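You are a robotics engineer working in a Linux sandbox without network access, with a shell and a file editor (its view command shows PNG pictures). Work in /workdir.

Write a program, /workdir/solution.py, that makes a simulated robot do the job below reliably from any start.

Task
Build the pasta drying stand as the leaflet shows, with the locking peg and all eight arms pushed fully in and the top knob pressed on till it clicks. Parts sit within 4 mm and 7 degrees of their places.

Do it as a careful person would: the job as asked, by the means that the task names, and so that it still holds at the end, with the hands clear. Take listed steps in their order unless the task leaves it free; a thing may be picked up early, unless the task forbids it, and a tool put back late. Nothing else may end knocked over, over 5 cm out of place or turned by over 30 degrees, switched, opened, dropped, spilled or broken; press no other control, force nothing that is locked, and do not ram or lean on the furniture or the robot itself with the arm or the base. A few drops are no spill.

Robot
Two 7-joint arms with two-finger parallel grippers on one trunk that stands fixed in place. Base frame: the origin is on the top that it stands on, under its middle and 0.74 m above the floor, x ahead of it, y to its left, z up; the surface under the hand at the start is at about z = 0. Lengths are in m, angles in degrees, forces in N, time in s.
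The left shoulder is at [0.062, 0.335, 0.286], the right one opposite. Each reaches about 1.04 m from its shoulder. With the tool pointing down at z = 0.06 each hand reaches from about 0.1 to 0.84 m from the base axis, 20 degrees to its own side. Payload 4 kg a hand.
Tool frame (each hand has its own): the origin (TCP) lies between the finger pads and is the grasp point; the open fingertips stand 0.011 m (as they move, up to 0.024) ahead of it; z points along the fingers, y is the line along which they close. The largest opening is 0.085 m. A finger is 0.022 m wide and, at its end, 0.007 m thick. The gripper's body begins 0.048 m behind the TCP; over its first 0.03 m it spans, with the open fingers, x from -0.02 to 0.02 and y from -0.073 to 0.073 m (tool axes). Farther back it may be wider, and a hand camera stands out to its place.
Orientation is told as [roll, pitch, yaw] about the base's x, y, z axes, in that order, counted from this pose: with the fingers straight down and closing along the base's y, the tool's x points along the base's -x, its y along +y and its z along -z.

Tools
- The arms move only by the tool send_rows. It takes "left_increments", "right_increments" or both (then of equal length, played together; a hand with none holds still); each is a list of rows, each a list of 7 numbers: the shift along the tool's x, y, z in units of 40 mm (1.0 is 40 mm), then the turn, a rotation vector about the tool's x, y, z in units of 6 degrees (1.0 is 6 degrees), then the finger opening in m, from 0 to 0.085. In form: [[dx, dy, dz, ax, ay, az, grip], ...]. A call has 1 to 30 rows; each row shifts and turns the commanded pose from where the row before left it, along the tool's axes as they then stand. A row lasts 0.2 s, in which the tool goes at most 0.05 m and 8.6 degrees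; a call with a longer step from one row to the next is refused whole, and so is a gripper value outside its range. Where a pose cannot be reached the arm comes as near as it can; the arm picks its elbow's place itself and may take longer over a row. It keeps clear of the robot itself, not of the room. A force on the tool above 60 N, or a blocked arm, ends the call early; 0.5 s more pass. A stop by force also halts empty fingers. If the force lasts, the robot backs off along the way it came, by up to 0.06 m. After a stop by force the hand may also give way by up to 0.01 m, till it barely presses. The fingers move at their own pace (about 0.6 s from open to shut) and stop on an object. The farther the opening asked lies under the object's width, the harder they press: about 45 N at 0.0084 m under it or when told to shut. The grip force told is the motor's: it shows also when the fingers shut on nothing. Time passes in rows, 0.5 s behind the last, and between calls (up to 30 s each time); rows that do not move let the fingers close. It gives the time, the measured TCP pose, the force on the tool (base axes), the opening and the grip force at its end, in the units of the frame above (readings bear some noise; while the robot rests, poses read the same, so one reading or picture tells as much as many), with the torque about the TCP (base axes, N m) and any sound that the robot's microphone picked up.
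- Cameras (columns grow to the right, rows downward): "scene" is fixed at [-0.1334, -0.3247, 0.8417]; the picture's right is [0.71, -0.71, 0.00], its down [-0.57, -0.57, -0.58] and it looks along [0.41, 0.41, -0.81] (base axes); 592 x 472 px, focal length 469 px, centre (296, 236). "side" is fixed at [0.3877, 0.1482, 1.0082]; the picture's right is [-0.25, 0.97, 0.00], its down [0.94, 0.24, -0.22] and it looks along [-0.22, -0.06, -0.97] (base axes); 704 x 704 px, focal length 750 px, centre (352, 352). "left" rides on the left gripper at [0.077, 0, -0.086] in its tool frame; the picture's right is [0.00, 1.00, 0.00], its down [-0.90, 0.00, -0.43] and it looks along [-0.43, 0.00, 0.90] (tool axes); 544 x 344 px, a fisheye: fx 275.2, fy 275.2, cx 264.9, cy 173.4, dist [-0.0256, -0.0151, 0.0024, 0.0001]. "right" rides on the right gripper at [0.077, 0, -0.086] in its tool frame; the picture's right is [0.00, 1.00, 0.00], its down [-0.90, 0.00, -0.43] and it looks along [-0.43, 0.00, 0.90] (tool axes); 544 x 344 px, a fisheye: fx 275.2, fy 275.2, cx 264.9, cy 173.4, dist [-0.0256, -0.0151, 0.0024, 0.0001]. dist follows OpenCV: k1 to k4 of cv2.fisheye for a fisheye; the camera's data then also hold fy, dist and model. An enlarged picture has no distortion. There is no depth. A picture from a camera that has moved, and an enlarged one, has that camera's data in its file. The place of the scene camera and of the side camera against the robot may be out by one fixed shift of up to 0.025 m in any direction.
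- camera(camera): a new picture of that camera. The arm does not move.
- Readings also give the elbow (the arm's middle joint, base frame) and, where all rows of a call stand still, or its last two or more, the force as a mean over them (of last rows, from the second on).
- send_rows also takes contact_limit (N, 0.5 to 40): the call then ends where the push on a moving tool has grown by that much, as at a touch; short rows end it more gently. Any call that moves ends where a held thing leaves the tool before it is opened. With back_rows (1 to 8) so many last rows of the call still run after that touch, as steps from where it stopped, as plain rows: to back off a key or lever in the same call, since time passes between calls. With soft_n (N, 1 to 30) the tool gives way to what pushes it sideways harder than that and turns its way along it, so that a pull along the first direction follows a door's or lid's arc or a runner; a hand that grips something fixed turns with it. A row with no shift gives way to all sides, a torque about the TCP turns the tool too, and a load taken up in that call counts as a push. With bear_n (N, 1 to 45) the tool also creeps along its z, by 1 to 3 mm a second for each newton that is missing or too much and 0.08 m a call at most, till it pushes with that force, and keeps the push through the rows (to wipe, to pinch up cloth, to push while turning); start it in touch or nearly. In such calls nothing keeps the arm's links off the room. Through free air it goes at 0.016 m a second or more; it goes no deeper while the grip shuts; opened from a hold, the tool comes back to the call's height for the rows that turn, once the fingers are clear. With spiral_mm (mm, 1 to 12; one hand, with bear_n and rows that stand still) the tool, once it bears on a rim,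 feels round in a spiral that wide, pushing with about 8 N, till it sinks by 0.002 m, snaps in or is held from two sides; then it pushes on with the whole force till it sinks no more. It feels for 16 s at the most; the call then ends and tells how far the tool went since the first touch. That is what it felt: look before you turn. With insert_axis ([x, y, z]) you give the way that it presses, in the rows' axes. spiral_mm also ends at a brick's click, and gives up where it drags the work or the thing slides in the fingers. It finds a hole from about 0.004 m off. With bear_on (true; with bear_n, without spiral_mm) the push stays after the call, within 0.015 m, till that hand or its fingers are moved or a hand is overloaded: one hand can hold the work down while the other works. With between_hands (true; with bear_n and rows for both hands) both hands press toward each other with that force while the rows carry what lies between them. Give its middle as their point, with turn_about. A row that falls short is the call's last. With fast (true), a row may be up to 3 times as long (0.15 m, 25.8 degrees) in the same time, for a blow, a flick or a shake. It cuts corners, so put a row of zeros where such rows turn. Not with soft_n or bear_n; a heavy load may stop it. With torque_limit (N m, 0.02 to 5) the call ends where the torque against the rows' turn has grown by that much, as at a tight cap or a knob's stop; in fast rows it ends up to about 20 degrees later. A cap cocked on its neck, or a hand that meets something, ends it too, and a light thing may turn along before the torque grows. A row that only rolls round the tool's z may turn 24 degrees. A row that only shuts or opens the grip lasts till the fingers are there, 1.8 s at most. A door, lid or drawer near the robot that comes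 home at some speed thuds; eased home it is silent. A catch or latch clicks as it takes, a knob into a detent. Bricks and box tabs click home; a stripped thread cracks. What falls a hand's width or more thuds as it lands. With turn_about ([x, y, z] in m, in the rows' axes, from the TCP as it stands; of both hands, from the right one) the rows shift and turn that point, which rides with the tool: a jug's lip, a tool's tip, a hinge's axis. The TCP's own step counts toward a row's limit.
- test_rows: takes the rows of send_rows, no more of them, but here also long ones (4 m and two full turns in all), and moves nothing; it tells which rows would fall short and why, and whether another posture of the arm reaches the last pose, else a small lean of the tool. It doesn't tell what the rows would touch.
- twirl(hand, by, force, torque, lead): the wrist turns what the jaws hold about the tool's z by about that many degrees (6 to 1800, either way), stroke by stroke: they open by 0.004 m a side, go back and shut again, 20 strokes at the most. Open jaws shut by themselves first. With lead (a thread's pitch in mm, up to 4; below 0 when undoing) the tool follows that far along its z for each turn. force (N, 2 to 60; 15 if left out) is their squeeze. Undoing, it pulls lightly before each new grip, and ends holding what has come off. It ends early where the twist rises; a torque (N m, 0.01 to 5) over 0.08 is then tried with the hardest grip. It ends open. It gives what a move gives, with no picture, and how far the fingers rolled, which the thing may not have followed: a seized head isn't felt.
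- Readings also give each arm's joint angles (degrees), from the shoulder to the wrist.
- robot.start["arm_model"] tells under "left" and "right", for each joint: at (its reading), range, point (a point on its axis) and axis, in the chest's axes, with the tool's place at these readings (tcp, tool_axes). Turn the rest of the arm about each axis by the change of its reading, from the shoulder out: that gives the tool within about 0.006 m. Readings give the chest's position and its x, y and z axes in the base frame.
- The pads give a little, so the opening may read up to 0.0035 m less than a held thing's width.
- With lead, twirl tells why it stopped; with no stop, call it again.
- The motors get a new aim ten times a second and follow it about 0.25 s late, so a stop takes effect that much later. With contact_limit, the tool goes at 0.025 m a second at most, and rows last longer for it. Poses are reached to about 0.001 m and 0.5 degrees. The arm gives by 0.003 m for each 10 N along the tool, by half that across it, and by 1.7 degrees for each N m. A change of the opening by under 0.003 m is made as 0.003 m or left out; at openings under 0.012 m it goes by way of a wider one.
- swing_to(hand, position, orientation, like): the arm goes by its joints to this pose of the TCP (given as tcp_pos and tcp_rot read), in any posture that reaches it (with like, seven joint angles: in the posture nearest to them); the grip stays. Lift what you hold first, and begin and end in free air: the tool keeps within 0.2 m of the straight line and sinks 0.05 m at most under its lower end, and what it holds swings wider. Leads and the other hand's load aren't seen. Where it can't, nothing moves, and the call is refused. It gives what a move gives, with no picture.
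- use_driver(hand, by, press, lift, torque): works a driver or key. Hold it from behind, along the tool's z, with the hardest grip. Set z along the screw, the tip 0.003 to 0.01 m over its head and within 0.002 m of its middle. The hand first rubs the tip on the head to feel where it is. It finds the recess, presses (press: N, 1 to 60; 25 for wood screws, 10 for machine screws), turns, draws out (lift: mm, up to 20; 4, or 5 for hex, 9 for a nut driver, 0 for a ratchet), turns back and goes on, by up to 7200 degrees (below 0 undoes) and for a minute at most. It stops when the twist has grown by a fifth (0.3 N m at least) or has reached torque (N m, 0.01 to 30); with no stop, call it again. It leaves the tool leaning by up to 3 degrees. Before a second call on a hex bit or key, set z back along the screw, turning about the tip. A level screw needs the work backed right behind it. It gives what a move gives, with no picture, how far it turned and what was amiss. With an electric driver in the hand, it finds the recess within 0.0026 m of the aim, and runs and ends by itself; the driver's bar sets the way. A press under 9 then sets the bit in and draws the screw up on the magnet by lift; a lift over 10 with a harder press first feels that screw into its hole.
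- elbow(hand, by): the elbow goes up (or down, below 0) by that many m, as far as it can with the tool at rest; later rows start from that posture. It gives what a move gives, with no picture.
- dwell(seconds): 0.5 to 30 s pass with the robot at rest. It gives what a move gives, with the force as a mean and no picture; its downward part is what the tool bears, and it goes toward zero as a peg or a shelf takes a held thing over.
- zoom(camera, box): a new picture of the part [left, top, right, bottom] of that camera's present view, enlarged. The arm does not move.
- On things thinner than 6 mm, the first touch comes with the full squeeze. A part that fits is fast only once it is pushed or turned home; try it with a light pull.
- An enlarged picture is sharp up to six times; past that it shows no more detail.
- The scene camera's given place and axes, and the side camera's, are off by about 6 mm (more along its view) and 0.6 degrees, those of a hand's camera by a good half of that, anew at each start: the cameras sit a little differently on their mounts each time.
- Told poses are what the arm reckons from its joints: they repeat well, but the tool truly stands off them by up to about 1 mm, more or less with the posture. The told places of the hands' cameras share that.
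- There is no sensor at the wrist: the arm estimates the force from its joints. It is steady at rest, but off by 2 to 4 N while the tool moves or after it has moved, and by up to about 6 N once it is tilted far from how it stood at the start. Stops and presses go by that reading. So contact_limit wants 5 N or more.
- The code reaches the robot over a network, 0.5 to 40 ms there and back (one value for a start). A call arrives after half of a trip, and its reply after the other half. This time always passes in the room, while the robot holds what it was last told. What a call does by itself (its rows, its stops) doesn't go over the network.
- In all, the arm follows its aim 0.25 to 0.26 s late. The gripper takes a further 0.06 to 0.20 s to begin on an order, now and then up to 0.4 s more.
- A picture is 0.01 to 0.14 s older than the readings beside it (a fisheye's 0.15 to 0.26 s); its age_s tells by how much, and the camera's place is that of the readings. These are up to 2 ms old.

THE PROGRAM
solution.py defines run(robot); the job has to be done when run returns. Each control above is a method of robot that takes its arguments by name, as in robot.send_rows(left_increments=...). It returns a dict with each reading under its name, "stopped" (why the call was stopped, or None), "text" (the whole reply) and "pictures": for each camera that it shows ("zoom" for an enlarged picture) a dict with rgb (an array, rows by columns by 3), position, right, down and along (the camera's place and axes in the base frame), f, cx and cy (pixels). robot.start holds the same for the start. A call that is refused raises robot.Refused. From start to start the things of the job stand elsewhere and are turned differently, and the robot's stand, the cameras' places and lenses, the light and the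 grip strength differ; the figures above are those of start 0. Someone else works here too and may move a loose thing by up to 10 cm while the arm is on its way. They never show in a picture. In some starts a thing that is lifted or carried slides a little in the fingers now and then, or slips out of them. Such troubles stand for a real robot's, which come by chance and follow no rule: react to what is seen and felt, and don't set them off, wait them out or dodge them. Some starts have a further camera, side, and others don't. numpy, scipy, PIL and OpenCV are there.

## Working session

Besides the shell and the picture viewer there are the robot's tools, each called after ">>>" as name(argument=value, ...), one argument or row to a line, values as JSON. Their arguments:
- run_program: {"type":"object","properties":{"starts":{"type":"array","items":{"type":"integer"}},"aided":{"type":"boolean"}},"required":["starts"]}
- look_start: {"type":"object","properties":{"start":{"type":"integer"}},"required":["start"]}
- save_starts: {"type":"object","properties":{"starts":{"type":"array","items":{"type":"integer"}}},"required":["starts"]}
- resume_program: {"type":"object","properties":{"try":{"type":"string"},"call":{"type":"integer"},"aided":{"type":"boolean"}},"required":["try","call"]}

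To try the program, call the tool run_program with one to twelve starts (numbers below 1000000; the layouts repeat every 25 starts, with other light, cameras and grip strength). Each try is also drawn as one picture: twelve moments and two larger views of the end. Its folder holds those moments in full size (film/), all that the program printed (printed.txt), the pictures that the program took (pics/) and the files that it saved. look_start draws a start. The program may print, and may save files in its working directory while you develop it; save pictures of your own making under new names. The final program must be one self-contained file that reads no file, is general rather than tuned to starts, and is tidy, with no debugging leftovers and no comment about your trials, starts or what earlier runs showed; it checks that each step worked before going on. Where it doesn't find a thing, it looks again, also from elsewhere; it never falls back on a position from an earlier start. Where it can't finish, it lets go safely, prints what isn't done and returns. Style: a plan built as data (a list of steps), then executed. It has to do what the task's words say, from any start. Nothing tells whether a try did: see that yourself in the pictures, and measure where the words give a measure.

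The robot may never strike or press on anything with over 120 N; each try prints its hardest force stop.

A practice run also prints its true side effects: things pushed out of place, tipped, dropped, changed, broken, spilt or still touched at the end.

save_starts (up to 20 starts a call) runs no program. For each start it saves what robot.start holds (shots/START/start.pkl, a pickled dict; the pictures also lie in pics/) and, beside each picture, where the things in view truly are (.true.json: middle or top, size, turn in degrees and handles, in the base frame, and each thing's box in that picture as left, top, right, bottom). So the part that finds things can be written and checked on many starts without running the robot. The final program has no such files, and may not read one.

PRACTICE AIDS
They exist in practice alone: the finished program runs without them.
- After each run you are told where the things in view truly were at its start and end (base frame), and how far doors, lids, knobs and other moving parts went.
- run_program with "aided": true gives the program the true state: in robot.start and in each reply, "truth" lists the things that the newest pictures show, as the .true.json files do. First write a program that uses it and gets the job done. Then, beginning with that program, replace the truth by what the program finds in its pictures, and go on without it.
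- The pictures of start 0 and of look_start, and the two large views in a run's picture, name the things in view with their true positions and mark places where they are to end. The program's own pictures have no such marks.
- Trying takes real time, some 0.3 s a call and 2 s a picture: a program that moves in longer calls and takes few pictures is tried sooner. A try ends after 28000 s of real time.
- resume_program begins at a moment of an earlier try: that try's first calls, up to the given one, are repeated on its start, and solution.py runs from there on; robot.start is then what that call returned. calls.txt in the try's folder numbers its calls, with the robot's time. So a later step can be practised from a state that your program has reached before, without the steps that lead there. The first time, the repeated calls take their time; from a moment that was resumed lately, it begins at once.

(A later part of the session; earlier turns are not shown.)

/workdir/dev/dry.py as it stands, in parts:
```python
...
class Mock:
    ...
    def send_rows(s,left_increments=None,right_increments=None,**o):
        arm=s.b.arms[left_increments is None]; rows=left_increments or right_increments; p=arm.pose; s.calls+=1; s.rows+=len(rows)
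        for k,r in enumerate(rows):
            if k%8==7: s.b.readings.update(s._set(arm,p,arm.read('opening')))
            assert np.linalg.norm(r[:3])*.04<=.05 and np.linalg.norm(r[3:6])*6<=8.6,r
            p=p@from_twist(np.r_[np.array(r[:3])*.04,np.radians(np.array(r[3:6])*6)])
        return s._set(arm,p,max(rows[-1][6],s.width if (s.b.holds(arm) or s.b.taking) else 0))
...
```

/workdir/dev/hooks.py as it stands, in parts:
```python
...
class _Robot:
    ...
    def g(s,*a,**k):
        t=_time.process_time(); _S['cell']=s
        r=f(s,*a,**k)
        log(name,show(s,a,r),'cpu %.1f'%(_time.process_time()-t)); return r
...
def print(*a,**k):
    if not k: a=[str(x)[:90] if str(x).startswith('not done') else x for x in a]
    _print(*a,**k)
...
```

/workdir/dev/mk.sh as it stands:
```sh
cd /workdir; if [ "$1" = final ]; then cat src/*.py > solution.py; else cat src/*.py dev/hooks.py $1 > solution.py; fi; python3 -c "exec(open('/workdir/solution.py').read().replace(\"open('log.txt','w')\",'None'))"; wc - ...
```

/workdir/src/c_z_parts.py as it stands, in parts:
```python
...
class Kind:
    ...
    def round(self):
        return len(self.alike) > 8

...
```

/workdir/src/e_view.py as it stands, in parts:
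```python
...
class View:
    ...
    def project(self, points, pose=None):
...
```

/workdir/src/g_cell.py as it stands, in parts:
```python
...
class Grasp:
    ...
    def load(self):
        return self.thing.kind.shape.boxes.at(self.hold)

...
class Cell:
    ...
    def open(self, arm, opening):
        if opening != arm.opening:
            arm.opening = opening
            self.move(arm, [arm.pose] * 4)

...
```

```bash
cd /workdir; grep -n -E "measure hub 1|sunk|plan|press|look_over|contact_limit': 8" runs/034_start27/log.txt | awk -F'[][ ]' '$2>=225 && $2<=470' | cut -c1-190 | sed -n '1,8p;40,90p'
```

```text
144:[226 530s]   measure hub 1 sup 0.69 d [0.1 0.  0.4] [-0.1 -0.3  0. ] sd [0.4 0.4 0.6] err [1.5 1.6 0. ] tilt 0
148:[233 535s]   measure hub 1 sup 0.55 d [-0.   0.1  0.3] [ 0.  0. -0.] sd [0.4 0.4 0.5] err [1.6 1.7 0.3] tilt 0
149:[236 539s]     send_rows left {'contact_limit': 8.0} [0.3034, 0.0024, 0.1815] F [0.6, 1.1, 1.4] op 0.0096 
150:[237 539s] sunk ('6.9 of 18.4', 'true out', '10.3') cpu 0.0
151:[238 541s]     send_rows left {'contact_limit': 8.0} [0.297, 0.0131, 0.1813] F [2.2, -1.7, 2.1] op 0.0096 
152:[239 541s] sunk ('18.9 of 18.4', 'true out', '0.9') cpu 0.0
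154:[243 544s]   measure hub 1 sup 0.64 d [0.8 0.2 0.2] [ 0.  -0.   0.4] sd [0.6 0.4 0.6] err [0.2 1.5 0.1] tilt 0
156:[244 544s] look_over ('lower arm 1', array([-0.37,  0.23,  0.31]), 'true out', '0.0', 'yaw 0.4') cpu 0.2
227:[358 726s] look_over ('short post', array([ 1.04, -0.16, -0.37]), 'true out', '-0.5', 'yaw -0.1') cpu 0.1
229:[358 726s] plan ('upper hub', array([ 57., 136.,  14.]), ('right', 'grip', 0, 'tilt 15', 'cost 1.0'), None) cpu 2.1
230:[362 740s]   measure hub 1 sup 0.69 d [ 1.1 -0.4  0.3] [ 0.  -0.3  0.7] sd [0.4 0.4 0.3] err [ 1.2 -0.2  0.3] tilt 0
237:[379 763s]     send_rows right {'contact_limit': 8.0} [0.2573, 0.0726, 0.271] F [-1.2, -0.4, -2.6] op 0.0581 
238:[379 763s] sunk ('6.3 of 27.0', 'true out', '20.0') cpu 0.0
239:[380 766s]     send_rows right {'contact_limit': 8.0} [0.2571, 0.0729, 0.2513] F [-1.6, -0.4, -0.1] op 0.0581 stopped in row 13 (right hand): the force on the tool changed by as much as 
241:[384 770s]   measure hub 1 sup 0.80 d [-0.   0.3 -0.1] [ 0.6 -0.   0.4] sd [0.4 0.4 0.4] err [ 0.3 -1.2  0.4] tilt 0
242:[384 770s] look_over ('upper hub', array([-0.04,  0.26, -0.13]), 'true out', '-0.0', 'yaw 45.4') cpu 0.1
244:[384 770s] plan ('upper arm 1', array([ 208., -382.,   20.]), ('right', 'grip', 1, 'tilt 25', 'cost 3.6'), None) cpu 2.6
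249:[397 802s]   measure hub 1 sup 0.66 d [ 0.1 -0.1 -0.1] [-0.3 -0.3  0. ] sd [0.4 0.4 0.6] err [-0.   0.4 -0.6] tilt 0
253:[404 808s]   measure hub 1 sup 0.00 d [-0.  0.  0.] [-0. -0.  0.] sd [0.4 1.  1. ] err [-0.   0.4 -0.6] tilt 0
254:[407 812s]     send_rows right {'contact_limit': 8.0} [0.3392, 0.0563, 0.2554] F [-0.4, -1.0, -1.3] op 0.0099 
255:[408 812s] sunk ('6.7 of 18.4', 'true out', '12.0') cpu 0.0
256:[409 814s]     send_rows right {'contact_limit': 8.0} [0.3253, 0.0598, 0.2553] F [1.3, 0.4, -0.7] op 0.0099 
257:[410 814s] sunk ('20.8 of 18.4', 'true out', '-0.6') cpu 0.0
259:[414 817s]   measure hub 1 sup 0.70 d [ 0.2 -0.7 -0.1] [ 0.1 -0.   1. ] sd [0.5 0.4 0.5] err [-0.3 -1.1  0.5] tilt 0
261:[415 817s] look_over ('upper arm 1', array([-0.32,  0.56, -0.85]), 'true out', '-0.6', 'yaw 46.0') cpu 0.1
263:[415 817s] plan ('upper arm 2', array([ 204., -286.,   20.]), ('right', 'grip', 1, 'tilt 25', 'cost 3.8'), None) cpu 2.0
268:[427 853s]   measure hub 1 sup 0.74 d [-0.3 -0.6 -0.7] [-0.4 -0.2  0.1] sd [0.4 0.4 0.6] err [-0.3 -2.2 -0.5] tilt 0
272:[434 858s]   measure hub 1 sup 0.00 d [-0.  0.  0.] [0. 0. 0.] sd [1.  0.4 1. ] err [-0.3 -2.2 -0.5] tilt 0
273:[437 862s]     send_rows right {'contact_limit': 8.0} [0.2786, 0.1571, 0.2534] F [0.3, -1.6, -1.1] op 0.0099 
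274:[438 862s] sunk ('6.9 of 18.4', 'true out', '10.6') cpu 0.0
275:[439 864s]     send_rows right {'contact_limit': 8.0} [0.2765, 0.1458, 0.255] F [1.2, 4.1, -0.2] op 0.0099 
276:[440 864s] sunk ('12.2 of 18.4', 'true out', '6.0') cpu 0.0
278:[445 869s]   measure hub 1 sup 0.68 d [-1.   0.4 -0.5] [ 0.1 -0.1  0. ] sd [0.4 0.5 0.5] err [ 0.7 -1.2 -0.1] tilt 0
281:[446 869s] look_over ('upper arm 2', array([-0.33, -0.05,  5.71]), 'true out', '7.0', 'yaw 45.0') cpu 0.2
283:[454 887s]     send_rows left {'contact_limit': 8.0} [0.3012, 0.2332, 0.2487] F [1.9, 6.9, 2.3] op 0.0 
284:[455 890s] press ('upper arm 2', '') cpu 0.4
286:[458 894s]   measure hub 1 sup 0.75 d [0.3 0.2 0.3] [ 0.1 -0.   0.1] sd [0.4 0.4 0.4] err [0.9 0.  0.4] tilt 0
288:[459 894s] look_over ('upper arm 2', array([-0.37,  0.37,  5.15]), 'true out', '6.0', 'yaw 45.1') cpu 0.5
289:[463 903s]     send_rows left {'contact_limit': 8.0} [0.301, 0.2335, 0.2494] F [1.1, 5.4, 1.4] op 0.0 
290:[464 906s] press ('upper arm 2', '') cpu 0.2
292:[467 910s]   measure hub 1 sup 0.77 d [0.3 0.1 0.2] [ 0.1 -0.1 -0.1] sd [0.4 0.4 0.4] err [0.7 0.  0.3] tilt 0
294:[468 910s] look_over ('upper arm 2', array([-0.37,  0.37,  4.88]), 'true out', '5.0', 'yaw 45.0') cpu 0.5
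```

```bash
cd /workdir; grep -E "sunk|press|look_over|contact_limit': 8|TROUBLE" runs/034_start27/log.txt | awk -F'[][ ]' '$2>=436 && $2<=565' | cut -c1-170; grep -B3 -A22 "14.0 of" runs/024_start5/log.txt | grep -v measure | cut -c1-170; cat dev/pic.py; cat /tmp/calls.py
```

```text
[437 862s]     send_rows right {'contact_limit': 8.0} [0.2786, 0.1571, 0.2534] F [0.3, -1.6, -1.1] op 0.0099 
[438 862s] sunk ('6.9 of 18.4', 'true out', '10.6') cpu 0.0
[439 864s]     send_rows right {'contact_limit': 8.0} [0.2765, 0.1458, 0.255] F [1.2, 4.1, -0.2] op 0.0099 
[440 864s] sunk ('12.2 of 18.4', 'true out', '6.0') cpu 0.0
[446 869s] look_over ('upper arm 2', array([-0.33, -0.05,  5.71]), 'true out', '7.0', 'yaw 45.0') cpu 0.2
[454 887s]     send_rows left {'contact_limit': 8.0} [0.3012, 0.2332, 0.2487] F [1.9, 6.9, 2.3] op 0.0 
[455 890s] press ('upper arm 2', '') cpu 0.4
[459 894s] look_over ('upper arm 2', array([-0.37,  0.37,  5.15]), 'true out', '6.0', 'yaw 45.1') cpu 0.5
[463 903s]     send_rows left {'contact_limit': 8.0} [0.301, 0.2335, 0.2494] F [1.1, 5.4, 1.4] op 0.0 
[464 906s] press ('upper arm 2', '') cpu 0.2
[468 910s] look_over ('upper arm 2', array([-0.37,  0.37,  4.88]), 'true out', '5.0', 'yaw 45.0') cpu 0.5
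[468 910s] TROUBLE the upper arm 2 is not fully home
[472 917s] look_over ('upper arm 2', array([-0.37, -0.12,  4.42]), 'true out', '5.0', 'yaw 45.4') cpu 0.6
[477 931s]     send_rows left {'contact_limit': 8.0} [0.2995, 0.234, 0.2492] F [1.3, 4.3, 1.3] op 0.0 
[478 935s] press ('upper arm 2', '') cpu 0.3
[482 938s] look_over ('upper arm 2', array([-0.45,  0.46,  4.43]), 'true out', '5.0', 'yaw 45.2') cpu 0.5
[486 947s]     send_rows left {'contact_limit': 8.0} [0.301, 0.2335, 0.2489] F [0.9, 4.6, -0.2] op 0.0 
[487 950s] press ('upper arm 2', '') cpu 0.2
[491 954s] look_over ('upper arm 2', array([-0.36,  0.31,  4.26]), 'true out', '4.8', 'yaw 44.9') cpu 0.5
[491 954s] TROUBLE the upper arm 2 is not fully home
[495 961s] look_over ('upper arm 2', array([-0.33, -0.09,  4.18]), 'true out', '4.8', 'yaw 45.2') cpu 0.6
[500 976s]     send_rows left {'contact_limit': 8.0} [0.3003, 0.2334, 0.2491] F [1.5, 3.1, 1.6] op 0.0 
[501 979s] press ('upper arm 2', '') cpu 0.3
[505 982s] look_over ('upper arm 2', array([-0.43,  0.37,  3.79]), 'true out', '3.8', 'yaw 45.0') cpu 0.5
[509 991s]     send_rows left {'contact_limit': 8.0} [0.3016, 0.2332, 0.2492] F [0.5, 1.9, 1.4] op 0.0 
[510 994s] press ('upper arm 2', '') cpu 0.2
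[514 998s] look_over ('upper arm 2', array([-0.35,  0.34,  3.68]), 'true out', '3.8', 'yaw 45.0') cpu 0.4
[514 998s] TROUBLE the upper arm 2 is not fully home
[518 1005s] look_over ('upper arm 2', array([-0.32, -0.06,  3.56]), 'true out', '3.8', 'yaw 45.3') cpu 0.5
[523 1019s]     send_rows left {'contact_limit': 8.0} [0.2998, 0.2332, 0.2502] F [2.2, 3.0, 0.7] op 0.0 
[524 1022s] press ('upper arm 2', '') cpu 0.3
[528 1026s] look_over ('upper arm 2', array([-0.51,  0.44,  3.27]), 'true out', '4.1', 'yaw 45.1') cpu 0.4
[532 1034s]     send_rows left {'contact_limit': 8.0} [0.3017, 0.2332, 0.2484] F [0.0, 2.8, 1.0] op 0.0 
[533 1037s] press ('upper arm 2', '') cpu 0.2
[537 1041s] look_over ('upper arm 2', array([-0.38,  0.4 ,  3.4 ]), 'true out', '4.1', 'yaw 45.0') cpu 0.4
[537 1041s] TROUBLE the upper arm 2 is not fully home
[541 1042s] look_over ('upper arm 2', array([-0.38,  0.4 ,  3.46]), 'true out', '4.1', 'yaw 45.1') cpu 0.4
[545 1051s]     send_rows left {'contact_limit': 8.0} [0.3016, 0.2329, 0.2494] F [0.8, 2.7, 0.6] op 0.0 
[546 1054s] press ('upper arm 2', '') cpu 0.2
[550 1058s] look_over ('upper arm 2', array([-0.36,  0.37,  3.22]), 'true out', '3.1', 'yaw 45.0') cpu 0.4
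[554 1066s]     send_rows left {'contact_limit': 8.0} [0.3017, 0.2327, 0.2487] F [0.9, 2.8, 0.2] op 0.0 
[555 1069s] press ('upper arm 2', '') cpu 0.2
[559 1073s] look_over ('upper arm 2', array([-0.37,  0.4 ,  2.66]), 'true out', '3.1', 'yaw 45.1') cpu 0.4
[593 1417s]     send_rows left {'contact_limit': 8.0} [0.4021, 0.1661, 0.2544] F [0.4, -0.5, 0.0] op 0.0101 
[594 1417s] sunk ('6.3 of 18.4', 'true out', '11.5') cpu 0.0
[595 1419s]     send_rows left {'contact_limit': 8.0} [0.395, 0.1546, 0.2553] F [2.0, 0.1, 1.6] op 0.0101 
[596 1419s] sunk ('14.0 of 18.4', 'true out', '4.9') cpu 0.0
[602 1424s] look_over ('upper arm 2', array([-0.09, -0.21,  3.23]), 'true out', '3.5', 'yaw 45.3') cpu 0.2
[607 1432s]     send_rows left {'contact_limit': 8.0} [0.4395, 0.2264, 0.249] F [1.1, -0.5, 0.5] op 0.0 
[608 1435s] press ('upper arm 2', '') cpu 0.1
[612 1438s] look_over ('upper arm 2', array([-0.35,  0.26,  1.55]), 'true out', '2.1', 'yaw 45.1') cpu 0.5
[616 1446s]     send_rows left {'contact_limit': 8.0} [0.4411, 0.2248, 0.2494] F [1.2, -0.7, -0.3] op 0.0 
[617 1450s] press ('upper arm 2', '') cpu 0.1
[621 1454s] look_over ('upper arm 2', array([-0.33,  0.25,  1.38]), 'true out', '2.1', 'yaw 45.1') cpu 0.5
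[621 1454s] ===== fit the upper arm 3
[621 1454s] plan ('upper arm 3', 'left', array([ 328., -331.,   20.]), 'grip', 0, 'tilt 15', 'cost 1.1', None) cpu 1.7
[626 1467s]     send_rows left {'contact_limit': 12.0} [0.3311, -0.3244, 0.0374] F [0.1, -0.2, 0.5] op 0.0187 
[629 1471s] DROP fit the upper arm 3 (2, 0.11) drying arm [ 342. -287.   92.]
[630 1473s] NEW KEYS {'heard': 'thud'}
# usage: pic.py RUN FIRSTCALL n n ... -> /tmp/a.png raw pictures of those calls
import pickle,sys,numpy as np,glob,cv2
f=open(glob.glob(f'/workdir/runs/{sys.argv[1]}/replies.pkl')[0],'rb'); st=pickle.load(f); n=int(sys.argv[2]); want=[int(a.split(':')[0]) for a in sys.argv[3:]]; cam={int(a.split(':')[0]):a.split(':')[1] for a in sys.argv[3:] if ':' in a}; P=[]
while n<max(want):
    name,kw,r=pickle.load(f); n+=1
    if n in want and not isinstance(r,str):
        for k,p in r['pictures'].items():
            if n in cam and k!=cam[n]: continue
            im=cv2.imdecode(p['rgb'],1)[...,::-1].copy(); s=520/max(im.shape[:2]); im=cv2.resize(im,None,fx=s,fy=s,interpolation=cv2.INTER_AREA); c=np.zeros((520,520,3),np.uint8); c[:im.shape[0],:im.shape[1]]=im
            cv2.putText(c,f'{n} {k}',(5,20),0,.6,(0,255,255),2); P.append(c)
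while len(P)%3 and len(P)>3: P.append(0*P[0])
cv2.imwrite('/tmp/a.png',np.vstack([np.hstack(P[i:i+3]) for i in range(0,len(P),3)]))
import pickle,sys,numpy as np
f=open(f'runs/{sys.argv[1]}/replies.pkl','rb'); st=pickle.load(f); n=0; a,b=map(int,sys.argv[2:4])
while n<b:
    name,kw,r=pickle.load(f); n+=1
    if n<a or isinstance(r,str): continue
    if name in('zoom','camera'): print(n,name); continue
    h='left' if 'left_increments' in kw or kw.get('hand')=='left' else 'right'
    print(n,name,h,len(kw.get(h+'_increments',[])),r[h+'_tcp_pos'],r[h+'_tcp_rot'],'q',np.round(r[h+'_joint angles']).astype(int).tolist(),'F',r[h+'_wrist_force'],r['stopped'] or '',r.get('heard',''))
```

```bash
cd /workdir; cat > /tmp/tr.py <<'E'
import pickle,sys,numpy as np
f=open(f'runs/{sys.argv[1]}/replies.pkl','rb'); st=pickle.load(f); n=0; a,b=map(int,sys.argv[2:4]); near=np.array(eval(sys.argv[4]))
while n<b:
    name,kw,r=pickle.load(f); n+=1
    if n<a or isinstance(r,str): continue
    if name not in('zoom','camera'):
        h='left' if 'left_increments' in kw or kw.get('hand')=='left' else 'right'
        print(n,name,h,len(kw.get(h+'_increments',[])),r[h+'_tcp_pos'],'F',r[h+'_wrist_force'],'T',r[h+'_ft_torque'],(r['stopped'] or '')[:30],r.get('heard',''))
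    T=r.get('truth') or []
    s=[]
    for t in T:
        if t['name'] in('marble base','short post') or (t['name']=='square hub' and t['centre'][2]>.2) or (t['name']=='drying arm' and np.linalg.norm(t['centre']-near)<.03):
            s.append('%s %s y%s t%s'%(t['name'][:6],(np.array(t['centre'])*1e3).round().astype(int).tolist(),t['yaw'],t['tilt']))
    if s: print('   ',n,' | '.join(s))
E
python3 /tmp/tr.py 034_start27 434 466 "(.28,.16,.235)"; python3 /tmp/tr.py 024_start5 590 621 "(.40,.16,.235)"
```

```text
    434 marble [259, 78, 34] y-60.0 t0 | square [258, 78, 237] y165.0 t0 | drying [285, 188, 234] y76.0 t14 | short  [258, 78, 220] y120.0 t0
435 send_rows right 2 [0.2818, 0.1719, 0.2529] F [-0.8, -0.6, -1.6] T [0.17, -0.12, 0.13]  
    435 marble [259, 78, 34] y-60.0 t0 | square [258, 78, 237] y165.0 t0 | drying [284, 182, 233] y76.0 t14 | short  [258, 78, 220] y120.0 t0
436 send_rows right 2 [0.2809, 0.1663, 0.2538] F [-1.1, -1.1, -2.2] T [0.22, -0.23, 0.03]  
    436 marble [259, 78, 34] y-60.0 t0 | square [258, 78, 237] y165.0 t0 | drying [283, 176, 234] y76.0 t14 | short  [258, 78, 220] y120.0 t0
437 send_rows right 6 [0.2786, 0.1571, 0.2534] F [0.3, -1.6, -1.1] T [0.3, 0.09, 0.08]  
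    437 marble [259, 78, 34] y-60.0 t0 | square [258, 78, 237] y166.0 t0 | drying [280, 167, 234] y76.0 t13 | short  [258, 78, 220] y120.0 t0
    438 marble [259, 78, 34] y-60.0 t0 | square [258, 78, 237] y166.0 t0 | drying [280, 167, 234] y76.0 t13 | short  [258, 78, 220] y120.0 t0
439 send_rows right 8 [0.2765, 0.1458, 0.255] F [1.2, 4.1, -0.2] T [0.04, 0.0, -0.04]  
    439 marble [259, 78, 34] y-60.0 t0 | square [256, 72, 238] y165.0 t1 | drying [279, 156, 235] y75.0 t12 | short  [257, 73, 221] y120.0 t2
    440 marble [259, 78, 34] y-60.0 t0 | square [256, 72, 238] y165.0 t1 | drying [279, 156, 235] y75.0 t12 | short  [257, 73, 221] y120.0 t2
441 send_rows right 5 [0.2778, 0.1482, 0.2521] F [0.4, 1.0, -0.4] T [0.05, -0.08, 0.05]  
    441 marble [259, 78, 34] y-60.0 t0 | square [258, 74, 238] y165.0 t2 | drying [280, 158, 232] y75.0 t11 | short  [258, 75, 220] y120.0 t1
442 send_rows right 4 [0.2779, 0.1482, 0.2521] F [-0.8, 0.8, -1.4] T [-0.16, -0.17, 0.0]  
    442 marble [259, 78, 34] y-60.0 t0 | square [258, 78, 237] y165.0 t0 | drying [281, 163, 233] y75.0 t13 | short  [259, 78, 220] y120.0 t0
443 send_rows right 7 [0.2729, 0.1307, 0.3095] F [-0.7, -1.2, -3.7] T [0.38, -0.11, 0.06]  
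    443 marble [259, 78, 34] y-60.0 t0 | square [258, 78, 237] y165.0 t0 | drying [281, 163, 233] y75.0 t13 | short  [259, 78, 220] y120.0 t0
    444 marble [259, 78, 34] y-60.0 t0 | square [258, 78, 237] y165.0 t0 | drying [281, 163, 233] y75.0 t13 | short  [259, 78, 220] y120.0 t0
    445 marble [259, 78, 34] y-60.0 t0 | square [258, 78, 237] y165.0 t0 | drying [281, 163, 233] y75.0 t13 | short  [259, 78, 220] y120.0 t0
    446 marble [259, 78, 34] y-60.0 t0 | square [258, 78, 237] y165.0 t0 | drying [281, 163, 233] y75.0 t13 | short  [259, 78, 220] y120.0 t0
447 send_rows left 4 [0.251, 0.5201, 0.3592] F [0.8, 0.9, 1.3] T [0.01, -0.05, -0.2]  
    447 marble [259, 78, 34] y-60.0 t0 | square [258, 78, 237] y165.0 t0 | drying [281, 163, 233] y75.0 t13 | short  [259, 78, 220] y120.0 t0
448 send_rows right 26 [0.279, -0.4503, 0.3601] F [0.7, -1.2, -1.0] T [0.13, -0.01, 0.19]  
    448 marble [259, 78, 34] y-60.0 t0 | square [258, 78, 237] y165.0 t0 | drying [281, 163, 233] y75.0 t13 | short  [259, 78, 220] y120.0 t0
449 send_rows left 1 [0.2511, 0.5201, 0.3601] F [0.5, 1.0, 1.2] T [-0.04, -0.03, -0.23]  
    449 marble [259, 78, 34] y-60.0 t0 | square [258, 78, 237] y165.0 t0 | drying [281, 163, 233] y75.0 t13 | short  [259, 78, 220] y120.0 t0
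450 swing_to left 0 [0.3032, 0.2443, 0.3598] F [0.3, 0.2, 0.7] T [0.03, 0.1, -0.14]  
    450 marble [259, 78, 34] y-60.0 t0 | square [258, 78, 237] y165.0 t0 | drying [281, 163, 233] y75.0 t13 | short  [259, 78, 220] y120.0 t0
451 send_rows left 8 [0.3028, 0.2449, 0.2711] F [0.0, 1.7, 2.6] T [-0.1, -0.08, -0.02]  
    451 marble [259, 78, 34] y-60.0 t0 | square [258, 78, 237] y165.0 t0 | drying [281, 163, 233] y75.0 t13 | short  [259, 78, 220] y120.0 t0
452 send_rows left 3 [0.3035, 0.2439, 0.256] F [0.7, 0.8, 2.1] T [0.09, 0.04, 0.03]  
    452 marble [259, 78, 34] y-60.0 t0 | square [258, 78, 237] y165.0 t0 | drying [281, 163, 233] y75.0 t13 | short  [259, 78, 220] y120.0 t0
453 send_rows left 3 [0.303, 0.245, 0.2402] F [0.4, 1.2, 1.3] T [0.07, 0.06, -0.09]  
    453 marble [259, 78, 34] y-60.0 t0 | square [258, 78, 237] y165.0 t0 | drying [281, 163, 233] y75.0 t13 | short  [259, 78, 220] y120.0 t0
454 send_rows left 9 [0.3012, 0.2332, 0.2487] F [1.9, 6.9, 2.3] T [0.06, 0.08, -0.15]  
    454 marble [259, 78, 34] y-60.0 t0 | square [256, 70, 238] y165.0 t2 | drying [279, 154, 237] y75.0 t12 | short  [257, 71, 221] y120.0 t3
455 send_rows left 13 [0.3025, 0.2427, 0.3007] F [1.0, 1.6, 0.8] T [0.04, 0.19, -0.16]  
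    455 marble [259, 78, 34] y-60.0 t0 | square [258, 78, 237] y165.0 t0 | drying [281, 162, 233] y75.0 t12 | short  [259, 78, 220] y120.0 t0
456 send_rows left 15 [0.249, 0.1922, 0.3167] F [1.0, 0.6, -0.2] T [0.04, 0.16, -0.19]  
    456 marble [259, 78, 34] y-60.0 t0 | square [258, 78, 237] y165.0 t0 | drying [281, 162, 233] y75.0 t12 | short  [259, 78, 220] y120.0 t0
    457 marble [259, 78, 34] y-60.0 t0 | square [258, 78, 237] y165.0 t0 | drying [281, 162, 233] y75.0 t12 | short  [259, 78, 220] y120.0 t0
    458 marble [259, 78, 34] y-60.0 t0 | square [258, 78, 237] y165.0 t0 | drying [281, 162, 233] y75.0 t12 | short  [259, 78, 220] y120.0 t0
    459 marble [259, 78, 34] y-60.0 t0 | square [258, 78, 237] y165.0 t0 | drying [281, 162, 233] y75.0 t12 | short  [259, 78, 220] y120.0 t0
460 send_rows left 15 [0.3043, 0.2454, 0.2712] F [0.3, 1.1, 1.6] T [-0.16, -0.18, -0.15]  
    460 marble [259, 78, 34] y-60.0 t0 | square [258, 78, 237] y165.0 t0 | drying [281, 162, 233] y75.0 t12 | short  [259, 78, 220] y120.0 t0
461 send_rows left 3 [0.3039, 0.2444, 0.2567] F [1.2, 1.0, 1.2] T [0.04, 0.08, -0.02]  
    461 marble [259, 78, 34] y-60.0 t0 | square [258, 78, 237] y165.0 t0 | drying [281, 162, 233] y75.0 t12 | short  [259, 78, 220] y120.0 t0
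462 send_rows left 3 [0.3044, 0.245, 0.2415] F [0.6, 1.3, 1.2] T [-0.02, -0.02, -0.01]  
    462 marble [259, 78, 34] y-60.0 t0 | square [258, 78, 237] y165.0 t0 | drying [281, 162, 233] y75.0 t12 | short  [259, 78, 220] y120.0 t0
463 send_rows left 9 [0.301, 0.2335, 0.2494] F [1.1, 5.4, 1.4] T [-0.08, -0.02, -0.05]  
    463 marble [259, 78, 34] y-60.0 t0 | square [257, 71, 238] y165.0 t2 | drying [279, 155, 237] y75.0 t11 | short  [257, 72, 221] y120.0 t2
464 send_rows left 15 [0.3043, 0.2449, 0.3012] F [0.3, 1.1, 0.4] T [0.01, -0.11, -0.2]  
    464 marble [259, 78, 34] y-60.0 t0 | square [258, 78, 237] y165.0 t0 | drying [281, 161, 233] y75.0 t12 | short  [259, 78, 220] y120.0 t0
465 send_rows left 15 [0.2488, 0.1943, 0.3173] F [1.3, 1.9, 1.6] T [-0.16, 0.19, -0.2]  
    465 marble [259, 78, 34] y-60.0 t0 | square [258, 78, 237] y165.0 t0 | drying [281, 161, 233] y75.0 t12 | short  [259, 78, 220] y120.0 t0
    466 marble [259, 78, 34] y-60.0 t0 | square [258, 78, 237] y165.0 t0 | drying [281, 161, 233] y75.0 t12 | short  [259, 78, 220] y120.0 t0
    590 marble [354, 91, 34] y-78.0 t0 | square [354, 92, 237] y-123.0 t0 | short  [354, 91, 220] y102.0 t0
591 send_rows left 2 [0.4106, 0.1787, 0.2543] F [0.4, -1.5, 0.5] T [0.24, 0.29, -0.16]  
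    591 marble [354, 91, 34] y-78.0 t0 | square [354, 92, 237] y-123.0 t0 | drying [412, 182, 236] y56.0 t16 | short  [354, 91, 220] y102.0 t0
592 send_rows left 2 [0.4076, 0.1741, 0.2539] F [0.2, -1.5, 0.4] T [0.28, 0.29, -0.1]  
    592 marble [354, 91, 34] y-78.0 t0 | square [354, 92, 237] y-123.0 t0 | drying [409, 177, 235] y57.0 t16 | short  [354, 91, 220] y102.0 t0
593 send_rows left 6 [0.4021, 0.1661, 0.2544] F [0.4, -0.5, 0.0] T [0.14, 0.21, -0.16]  
    593 marble [354, 91, 34] y-78.0 t0 | square [354, 91, 237] y-123.0 t1 | drying [404, 169, 236] y57.0 t16 | short  [354, 91, 220] y102.0 t0
    594 marble [354, 91, 34] y-78.0 t0 | square [354, 91, 237] y-123.0 t1 | drying [404, 169, 236] y57.0 t16 | short  [354, 91, 220] y102.0 t0
595 send_rows left 8 [0.395, 0.1546, 0.2553] F [2.0, 0.1, 1.6] T [0.28, 0.18, -0.07]  
    595 marble [354, 91, 34] y-78.0 t0 | square [350, 86, 238] y-123.0 t1 | drying [397, 158, 237] y57.0 t15 | short  [351, 87, 221] y102.0 t2
    596 marble [354, 91, 34] y-78.0 t0 | square [350, 86, 238] y-123.0 t1 | drying [397, 158, 237] y57.0 t15 | short  [351, 87, 221] y102.0 t2
597 send_rows left 5 [0.397, 0.1588, 0.2537] F [-0.2, -1.4, -0.7] T [0.09, 0.12, -0.14]  
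    597 marble [354, 91, 34] y-78.0 t0 | square [353, 92, 237] y-123.0 t0 | drying [399, 162, 235] y57.0 t15 | short  [354, 92, 220] y102.0 t0
598 send_rows left 4 [0.397, 0.1588, 0.2536] F [-0.2, -1.1, -1.1] T [0.12, 0.14, -0.11]  
    598 marble [354, 91, 34] y-78.0 t0 | square [353, 91, 237] y-123.0 t0 | drying [399, 162, 234] y57.0 t16 | short  [354, 91, 220] y102.0 t0
599 send_rows left 6 [0.3979, 0.1607, 0.3133] F [1.4, -1.6, -0.7] T [0.43, 0.23, -0.14]  
    599 marble [354, 91, 34] y-78.0 t0 | square [353, 91, 237] y-123.0 t0 | drying [399, 162, 234] y57.0 t16 | short  [354, 91, 220] y102.0 t0
    600 marble [354, 91, 34] y-78.0 t0 | square [353, 91, 237] y-123.0 t0 | drying [399, 162, 234] y57.0 t16 | short  [354, 91, 220] y102.0 t0
    601 marble [354, 91, 34] y-78.0 t0 | square [353, 91, 237] y-123.0 t0 | drying [399, 162, 234] y57.0 t16 | short  [354, 91, 220] y102.0 t0
    602 marble [354, 91, 34] y-78.0 t0 | square [353, 91, 237] y-123.0 t0 | drying [399, 162, 234] y57.0 t16 | short  [354, 91, 220] y102.0 t0
603 send_rows left 4 [0.3982, 0.1612, 0.3134] F [1.3, -1.4, -0.8] T [0.39, 0.19, -0.11]  
    603 marble [354, 91, 34] y-78.0 t0 | square [353, 91, 237] y-123.0 t0 | drying [399, 162, 234] y57.0 t16 | short  [354, 91, 220] y102.0 t0
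604 send_rows left 6 [0.4446, 0.2349, 0.2728] F [0.0, -2.5, -0.7] T [0.35, 0.14, -0.31]  
    604 marble [354, 91, 34] y-78.0 t0 | square [353, 91, 237] y-123.0 t0 | drying [399, 162, 234] y57.0 t16 | short  [354, 91, 220] y102.0 t0
605 send_rows left 3 [0.4454, 0.2352, 0.2589] F [0.0, -1.1, 0.5] T [0.1, 0.16, -0.15]  
    605 marble [354, 91, 34] y-78.0 t0 | square [353, 91, 237] y-123.0 t0 | drying [399, 162, 234] y57.0 t16 | short  [354, 91, 220] y102.0 t0
606 send_rows left 3 [0.4452, 0.2351, 0.2433] F [0.6, -0.8, -0.2] T [0.15, 0.07, -0.26]  
    606 marble [354, 91, 34] y-78.0 t0 | square [353, 91, 237] y-123.0 t0 | drying [399, 162, 234] y57.0 t16 | short  [354, 91, 220] y102.0 t0
607 send_rows left 7 [0.4395, 0.2264, 0.249] F [1.1, -0.5, 0.5] T [0.03, 0.11, -0.35]  
    607 marble [354, 91, 34] y-78.0 t0 | square [350, 87, 238] y-123.0 t1 | drying [396, 157, 236] y57.0 t15 | short  [351, 87, 221] y102.0 t1
608 send_rows left 12 [0.445, 0.2354, 0.3039] F [0.3, -1.8, 0.7] T [0.25, -0.02, -0.2]  
    608 marble [354, 91, 34] y-78.0 t0 | square [353, 91, 237] y-123.0 t0 | drying [398, 161, 234] y57.0 t17 | short  [354, 91, 220] y102.0 t0
609 send_rows left 15 [0.4117, 0.1835, 0.3167] F [-0.1, -0.6, -0.9] T [0.24, 0.04, 0.0]  
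    609 marble [354, 91, 34] y-78.0 t0 | square [353, 91, 237] y-123.0 t0 | drying [398, 161, 234] y57.0 t17 | short  [354, 91, 220] y102.0 t0
    610 marble [354, 91, 34] y-78.0 t0 | square [353, 91, 237] y-123.0 t0 | drying [398, 161, 234] y57.0 t17 | short  [354, 91, 220] y102.0 t0
    611 marble [354, 91, 34] y-78.0 t0 | square [353, 91, 237] y-123.0 t0 | drying [398, 161, 234] y57.0 t17 | short  [354, 91, 220] y102.0 t0
    612 marble [354, 91, 34] y-78.0 t0 | square [353, 91, 237] y-123.0 t0 | drying [398, 161, 234] y57.0 t17 | short  [354, 91, 220] y102.0 t0
613 send_rows left 15 [0.4464, 0.2313, 0.2752] F [0.8, -1.4, 0.5] T [0.23, -0.04, -0.13]  
    613 marble [354, 91, 34] y-78.0 t0 | square [353, 91, 237] y-123.0 t0 | drying [398, 161, 234] y57.0 t17 | short  [354, 91, 220] y102.0 t0
614 send_rows left 3 [0.4455, 0.2332, 0.2597] F [-0.1, -2.7, -0.8] T [0.31, -0.1, -0.05]  
    614 marble [354, 91, 34] y-78.0 t0 | square [353, 91, 237] y-123.0 t0 | drying [398, 161, 234] y57.0 t17 | short  [354, 91, 220] y102.0 t0
615 send_rows left 3 [0.4468, 0.232, 0.2444] F [0.2, -1.8, -0.4] T [0.21, 0.02, -0.07]  
    615 marble [354, 91, 34] y-78.0 t0 | square [353, 91, 237] y-123.0 t0 | drying [398, 161, 234] y57.0 t17 | short  [354, 91, 220] y102.0 t0
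616 send_rows left 7 [0.4411, 0.2248, 0.2494] F [1.2, -0.7, -0.3] T [0.09, 0.16, 0.03]  
    616 marble [354, 91, 34] y-78.0 t0 | square [351, 87, 238] y-123.0 t1 | drying [396, 157, 236] y57.0 t16 | short  [351, 87, 221] y102.0 t1
617 send_rows left 13 [0.4461, 0.2323, 0.3051] F [0.8, -1.5, -1.7] T [0.36, 0.1, -0.28]  
    617 marble [354, 91, 34] y-78.0 t0 | square [353, 91, 237] y-123.0 t0 | drying [398, 161, 234] y57.0 t17 | short  [354, 91, 220] y102.0 t0
618 send_rows left 15 [0.4135, 0.1817, 0.3169] F [0.8, -1.4, -0.7] T [0.15, 0.26, -0.18]  
    618 marble [354, 91, 34] y-78.0 t0 | square [353, 91, 237] y-123.0 t0 | drying [398, 161, 234] y57.0 t17 | short  [354, 91, 220] y102.0 t0
    619 marble [354, 91, 34] y-78.0 t0 | square [353, 91, 237] y-123.0 t0 | drying [398, 161, 234] y57.0 t17 | short  [354, 91, 220] y102.0 t0
    620 marble [354, 91, 34] y-78.0 t0 | square [353, 91, 237] y-123.0 t0 | drying [398, 161, 234] y57.0 t17 | short  [354, 91, 220] y102.0 t0
    621 marble [354, 91, 34] y-78.0 t0 | square [353, 91, 237] y-123.0 t0 | drying [398, 161, 234] y57.0 t17 | short  [354, 91, 220] y102.0 t0
```

```bash
cd /workdir; cat dev/res.py; sed -n 436,444p runs/034_start27/calls.txt | cut -c1-150; cat > solution.py <<'E'
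import numpy as np
def show(tag,r):
    T=r.get('truth') or []; g=lambda f:[t for t in T if f(t)]
    hub=g(lambda t:t['name']=='square hub' and t['centre'][2]>.2); rod=g(lambda t:t['name']=='drying arm' and np.linalg.norm(np.array(t['centre'])-(.28,.16,.235))<.03); base=g(lambda t:t['name']=='marble base')
    if hub and rod: print(tag,'out %.1f'%(np.linalg.norm(np.subtract(rod[0]['centre'],hub[0]['centre']))*1e3-81.1),'hub',hub[0]['centre'],'base',base and (base[0]['centre'],base[0]['tilt']),'roll',rod[0]['tilt'],'F',r['right_wrist_force'],'T',r['right_ft_torque'],r.get('stopped'),r.get('heard'))
def run(robot):
    a=np.array([.94,0,.342])
    def roll(deg):
        n=4; return robot.send_rows(right_increments=[[0,0,0,*(a*deg/6/n).tolist(),0.0]]*n,turn_about=[0,0,.02])
    show('still',robot.send_rows(right_increments=[[0,0,0,0,0,0,0.0]]*3))
    for d in (10,-20,20,-20,20,-10): show('roll %d'%d,roll(d))
E
```

```text
# usage: res.py RUN STEP [STOP] [extra.py] -> builds solution.py for a resume
import sys,glob,os
f=sorted(glob.glob(f'/workdir/runs/{sys.argv[1]}/state_*_{sys.argv[2]}.pkl'))[0]
t='\nSTATE=%r\n'%open(f,'rb').read()
if len(sys.argv)>3 and sys.argv[3]!='-': t+="_S['stop']=%r\n"%sys.argv[3].replace('_',' ')
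if len(sys.argv)>4: t+=open(sys.argv[4]).read()
open('/tmp/extra.py','w').write(t); os.system('sh /workdir/dev/mk.sh /tmp/extra.py'); print(f)
436 860.1 s send_rows
437 861.8 s send_rows
438 861.8 s zoom
439 864.0 s send_rows
440 864.0 s zoom
441 865.5 s send_rows
442 867.0 s send_rows
443 868.9 s send_rows
444 868.9 s zoom
```

>>> resume_program(
  try="034_start27",
  call=440,
  aided=true,
)

```text
start 27: the program ran to its end; ended at 873 s after 7 calls; force stops 0; side effects: pt arm5 is still touched; picture: runs/035_start27/film.png
truly, at the start (base frame, m): marble base middle [0.259, 0.078, 0.034], turned -60.0 degrees; tall post middle [0.345, 0.241, 0.087], turned -72.0 degrees; locking peg middle [0.211, -0.414, 0.021], turned -178.0 degrees; square hub middle [0.057, 0.136, 0.014], turned -79.0 degrees; drying arm middle [0.199, -0.158, 0.021], turned -178.0 degrees; drying arm middle [0.2, -0.19, 0.021], turned -178.0 degrees; drying arm middle [0.201, -0.222, 0.021], turned -178.0 degrees; drying arm middle [0.203, -0.254, 0.021], turned -178.0 degrees; square hub middle [0.158, 0.24, 0.014], turned -94.0 degrees; drying arm middle [0.204, -0.286, 0.021], turned -178.0 degrees; drying arm middle [0.205, -0.318, 0.021], turned -178.0 degrees; drying arm middle [0.206, -0.35, 0.021], turned -178.0 degrees; drying arm middle [0.207, -0.382, 0.021], turned -178.0 degrees; short post middle [0.307, 0.333, 0.043], turned -119.0 degrees; noodle wand middle [0.223, 0.38, 0.062], turned -113.0 degrees; top knob middle [0.244, 0.247, 0.014], turned -87.0 degrees
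truly, at the end (base frame, m): marble base middle [0.259, 0.078, 0.034], turned -60.0 degrees; tall post middle [0.258, 0.076, 0.111], turned -60.0 degrees; locking peg middle [0.283, 0.037, 0.05], turned -60.0 degrees; square hub middle [0.257, 0.073, 0.238], turned 165.0 degrees; drying arm middle [0.3, 0.006, 0.159], turned -59.0 degrees; drying arm middle [0.327, 0.117, 0.162], turned 31.0 degrees; drying arm middle [0.215, 0.144, 0.161], turned 122.0 degrees; drying arm middle [0.188, 0.033, 0.159], turned -149.0 degrees; square hub middle [0.258, 0.075, 0.164], turned 31.0 degrees; drying arm middle [0.278, 0.154, 0.234], turned 75.0 degrees; drying arm middle [0.205, -0.318, 0.021], turned -178.0 degrees; drying arm middle [0.206, -0.35, 0.021], turned -178.0 degrees; drying arm middle [0.336, 0.054, 0.235], turned -14.0 degrees; short post middle [0.257, 0.073, 0.221], turned 120.0 degrees; noodle wand middle [0.198, 0.103, 0.08], turned 90.0 degrees; top knob middle [0.244, 0.247, 0.014], turned -87.0 degrees
still out 6.0 hub [0.256, 0.072, 0.238] base ([0.259, 0.078, 0.034], 0) roll 12 F [1.1, 3.3, -0.3] T [-0.01, 0.0, -0.01] None None
roll 10 out 5.9 hub [0.257, 0.071, 0.239] base ([0.259, 0.078, 0.034], 0) roll 4 F [-0.3, 2.1, -0.8] T [0.14, -0.12, -0.02] None None
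roll -20 out 5.1 hub [0.256, 0.072, 0.239] base ([0.259, 0.078, 0.034], 0) roll 13 F [1.5, 1.9, -2.1] T [0.42, -0.31, 0.03] None None
roll 20 out 4.6 hub [0.257, 0.072, 0.239] base ([0.259, 0.078, 0.034], 0) roll 8 F [0.5, 1.6, -1.7] T [0.3, -0.14, 0.05] None None
roll -20 out 3.9 hub [0.257, 0.073, 0.239] base ([0.259, 0.078, 0.034], 0) roll 13 F [1.0, 0.0, -0.7] T [0.31, 0.02, 0.15] None None
roll 20 out 3.5 hub [0.258, 0.073, 0.239] base ([0.259, 0.078, 0.034], 0) roll 8 F [0.2, 0.8, -1.3] T [0.09, 0.07, 0.04] None None
roll -10 out 2.7 hub [0.257, 0.073, 0.238] base ([0.259, 0.078, 0.034], 0) roll 5 F [-0.2, -0.3, -2.4] T [0.31, -0.07, 0.16] None None
```

```bash
cd /workdir; sh dev/mk.sh; python3 dev/pic.py 034_start27 0 228 229 233 430 434 440; cd dev; python3 - <<'E'
from st import *
for run in ('034_start27','034_start28','033_start29','031_start11','031_start12','027_start6','027_start9','030_start9'):
    try: b=load(run,'fit_upper_arm_1')
    except Exception as e: print(run,e); continue
    for a in b.arms:
        m=a.mount; rows=[]
        # ray through bottom of the picture, and past the palm's edge
        p=a.lens.project(np.array([.019,0,-.055]),m)
        print(run,a.name,(m[:3,3]*1e3).round(1),'palm edge row',p.round(),a.lens.size,a.lens.focal,a.lens.centre)
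E
```

```text
2119 solution.py
034_start27 left [ 74.8  -3.6 -92.4] palm edge row [278. 317.] [544 344] [275.2 275.2] [264.9 173.4]
034_start27 right [ 77.8   0.  -84.8] palm edge row [263. 352.] [544 344] [275.2 275.2] [264.9 173.4]
034_start28 left [ 80.5   0.5 -81.9] palm edge row [264. 366.] [544 344] [275.2 275.2] [264.9 173.4]
034_start28 right [ 78.5  -0.8 -81.1] palm edge row [271. 365.] [544 344] [275.2 275.2] [264.9 173.4]
033_start29 left [ 75.1   0.7 -93. ] palm edge row [263. 320.] [544 344] [275.2 275.2] [264.9 173.4]
033_start29 right [ 79.9   2.3 -85.9] palm edge row [255. 350.] [544 344] [275.2 275.2] [264.9 173.4]
031_start11 left [ 80.1   3.8 -89.5] palm edge row [251. 339.] [544 344] [275.2 275.2] [264.9 173.4]
031_start11 right [ 78.2  -0.3 -87.9] palm edge row [268. 341.] [544 344] [275.2 275.2] [264.9 173.4]
031_start12 left [ 78.8   1.5 -86.7] palm edge row [260. 346.] [544 344] [275.2 275.2] [264.9 173.4]
031_start12 right [ 76.7  -1.8 -84. ] palm edge row [273. 351.] [544 344] [275.2 275.2] [264.9 173.4]
027_start6 left [ 75.    1.8 -82.6] palm edge row [257. 354.] [544 344] [275.2 275.2] [264.9 173.4]
027_start6 right [ 77.6  -2.4 -82.7] palm edge row [277. 357.] [544 344] [275.2 275.2] [264.9 173.4]
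027_start9 left [ 80.    0.3 -87.5] palm edge row [265. 346.] [544 344] [275.2 275.2] [264.9 173.4]
027_start9 right [ 78.1   1.1 -91.6] palm edge row [262. 329.] [544 344] [275.2 275.2] [264.9 173.4]
030_start9 list index out of range
```

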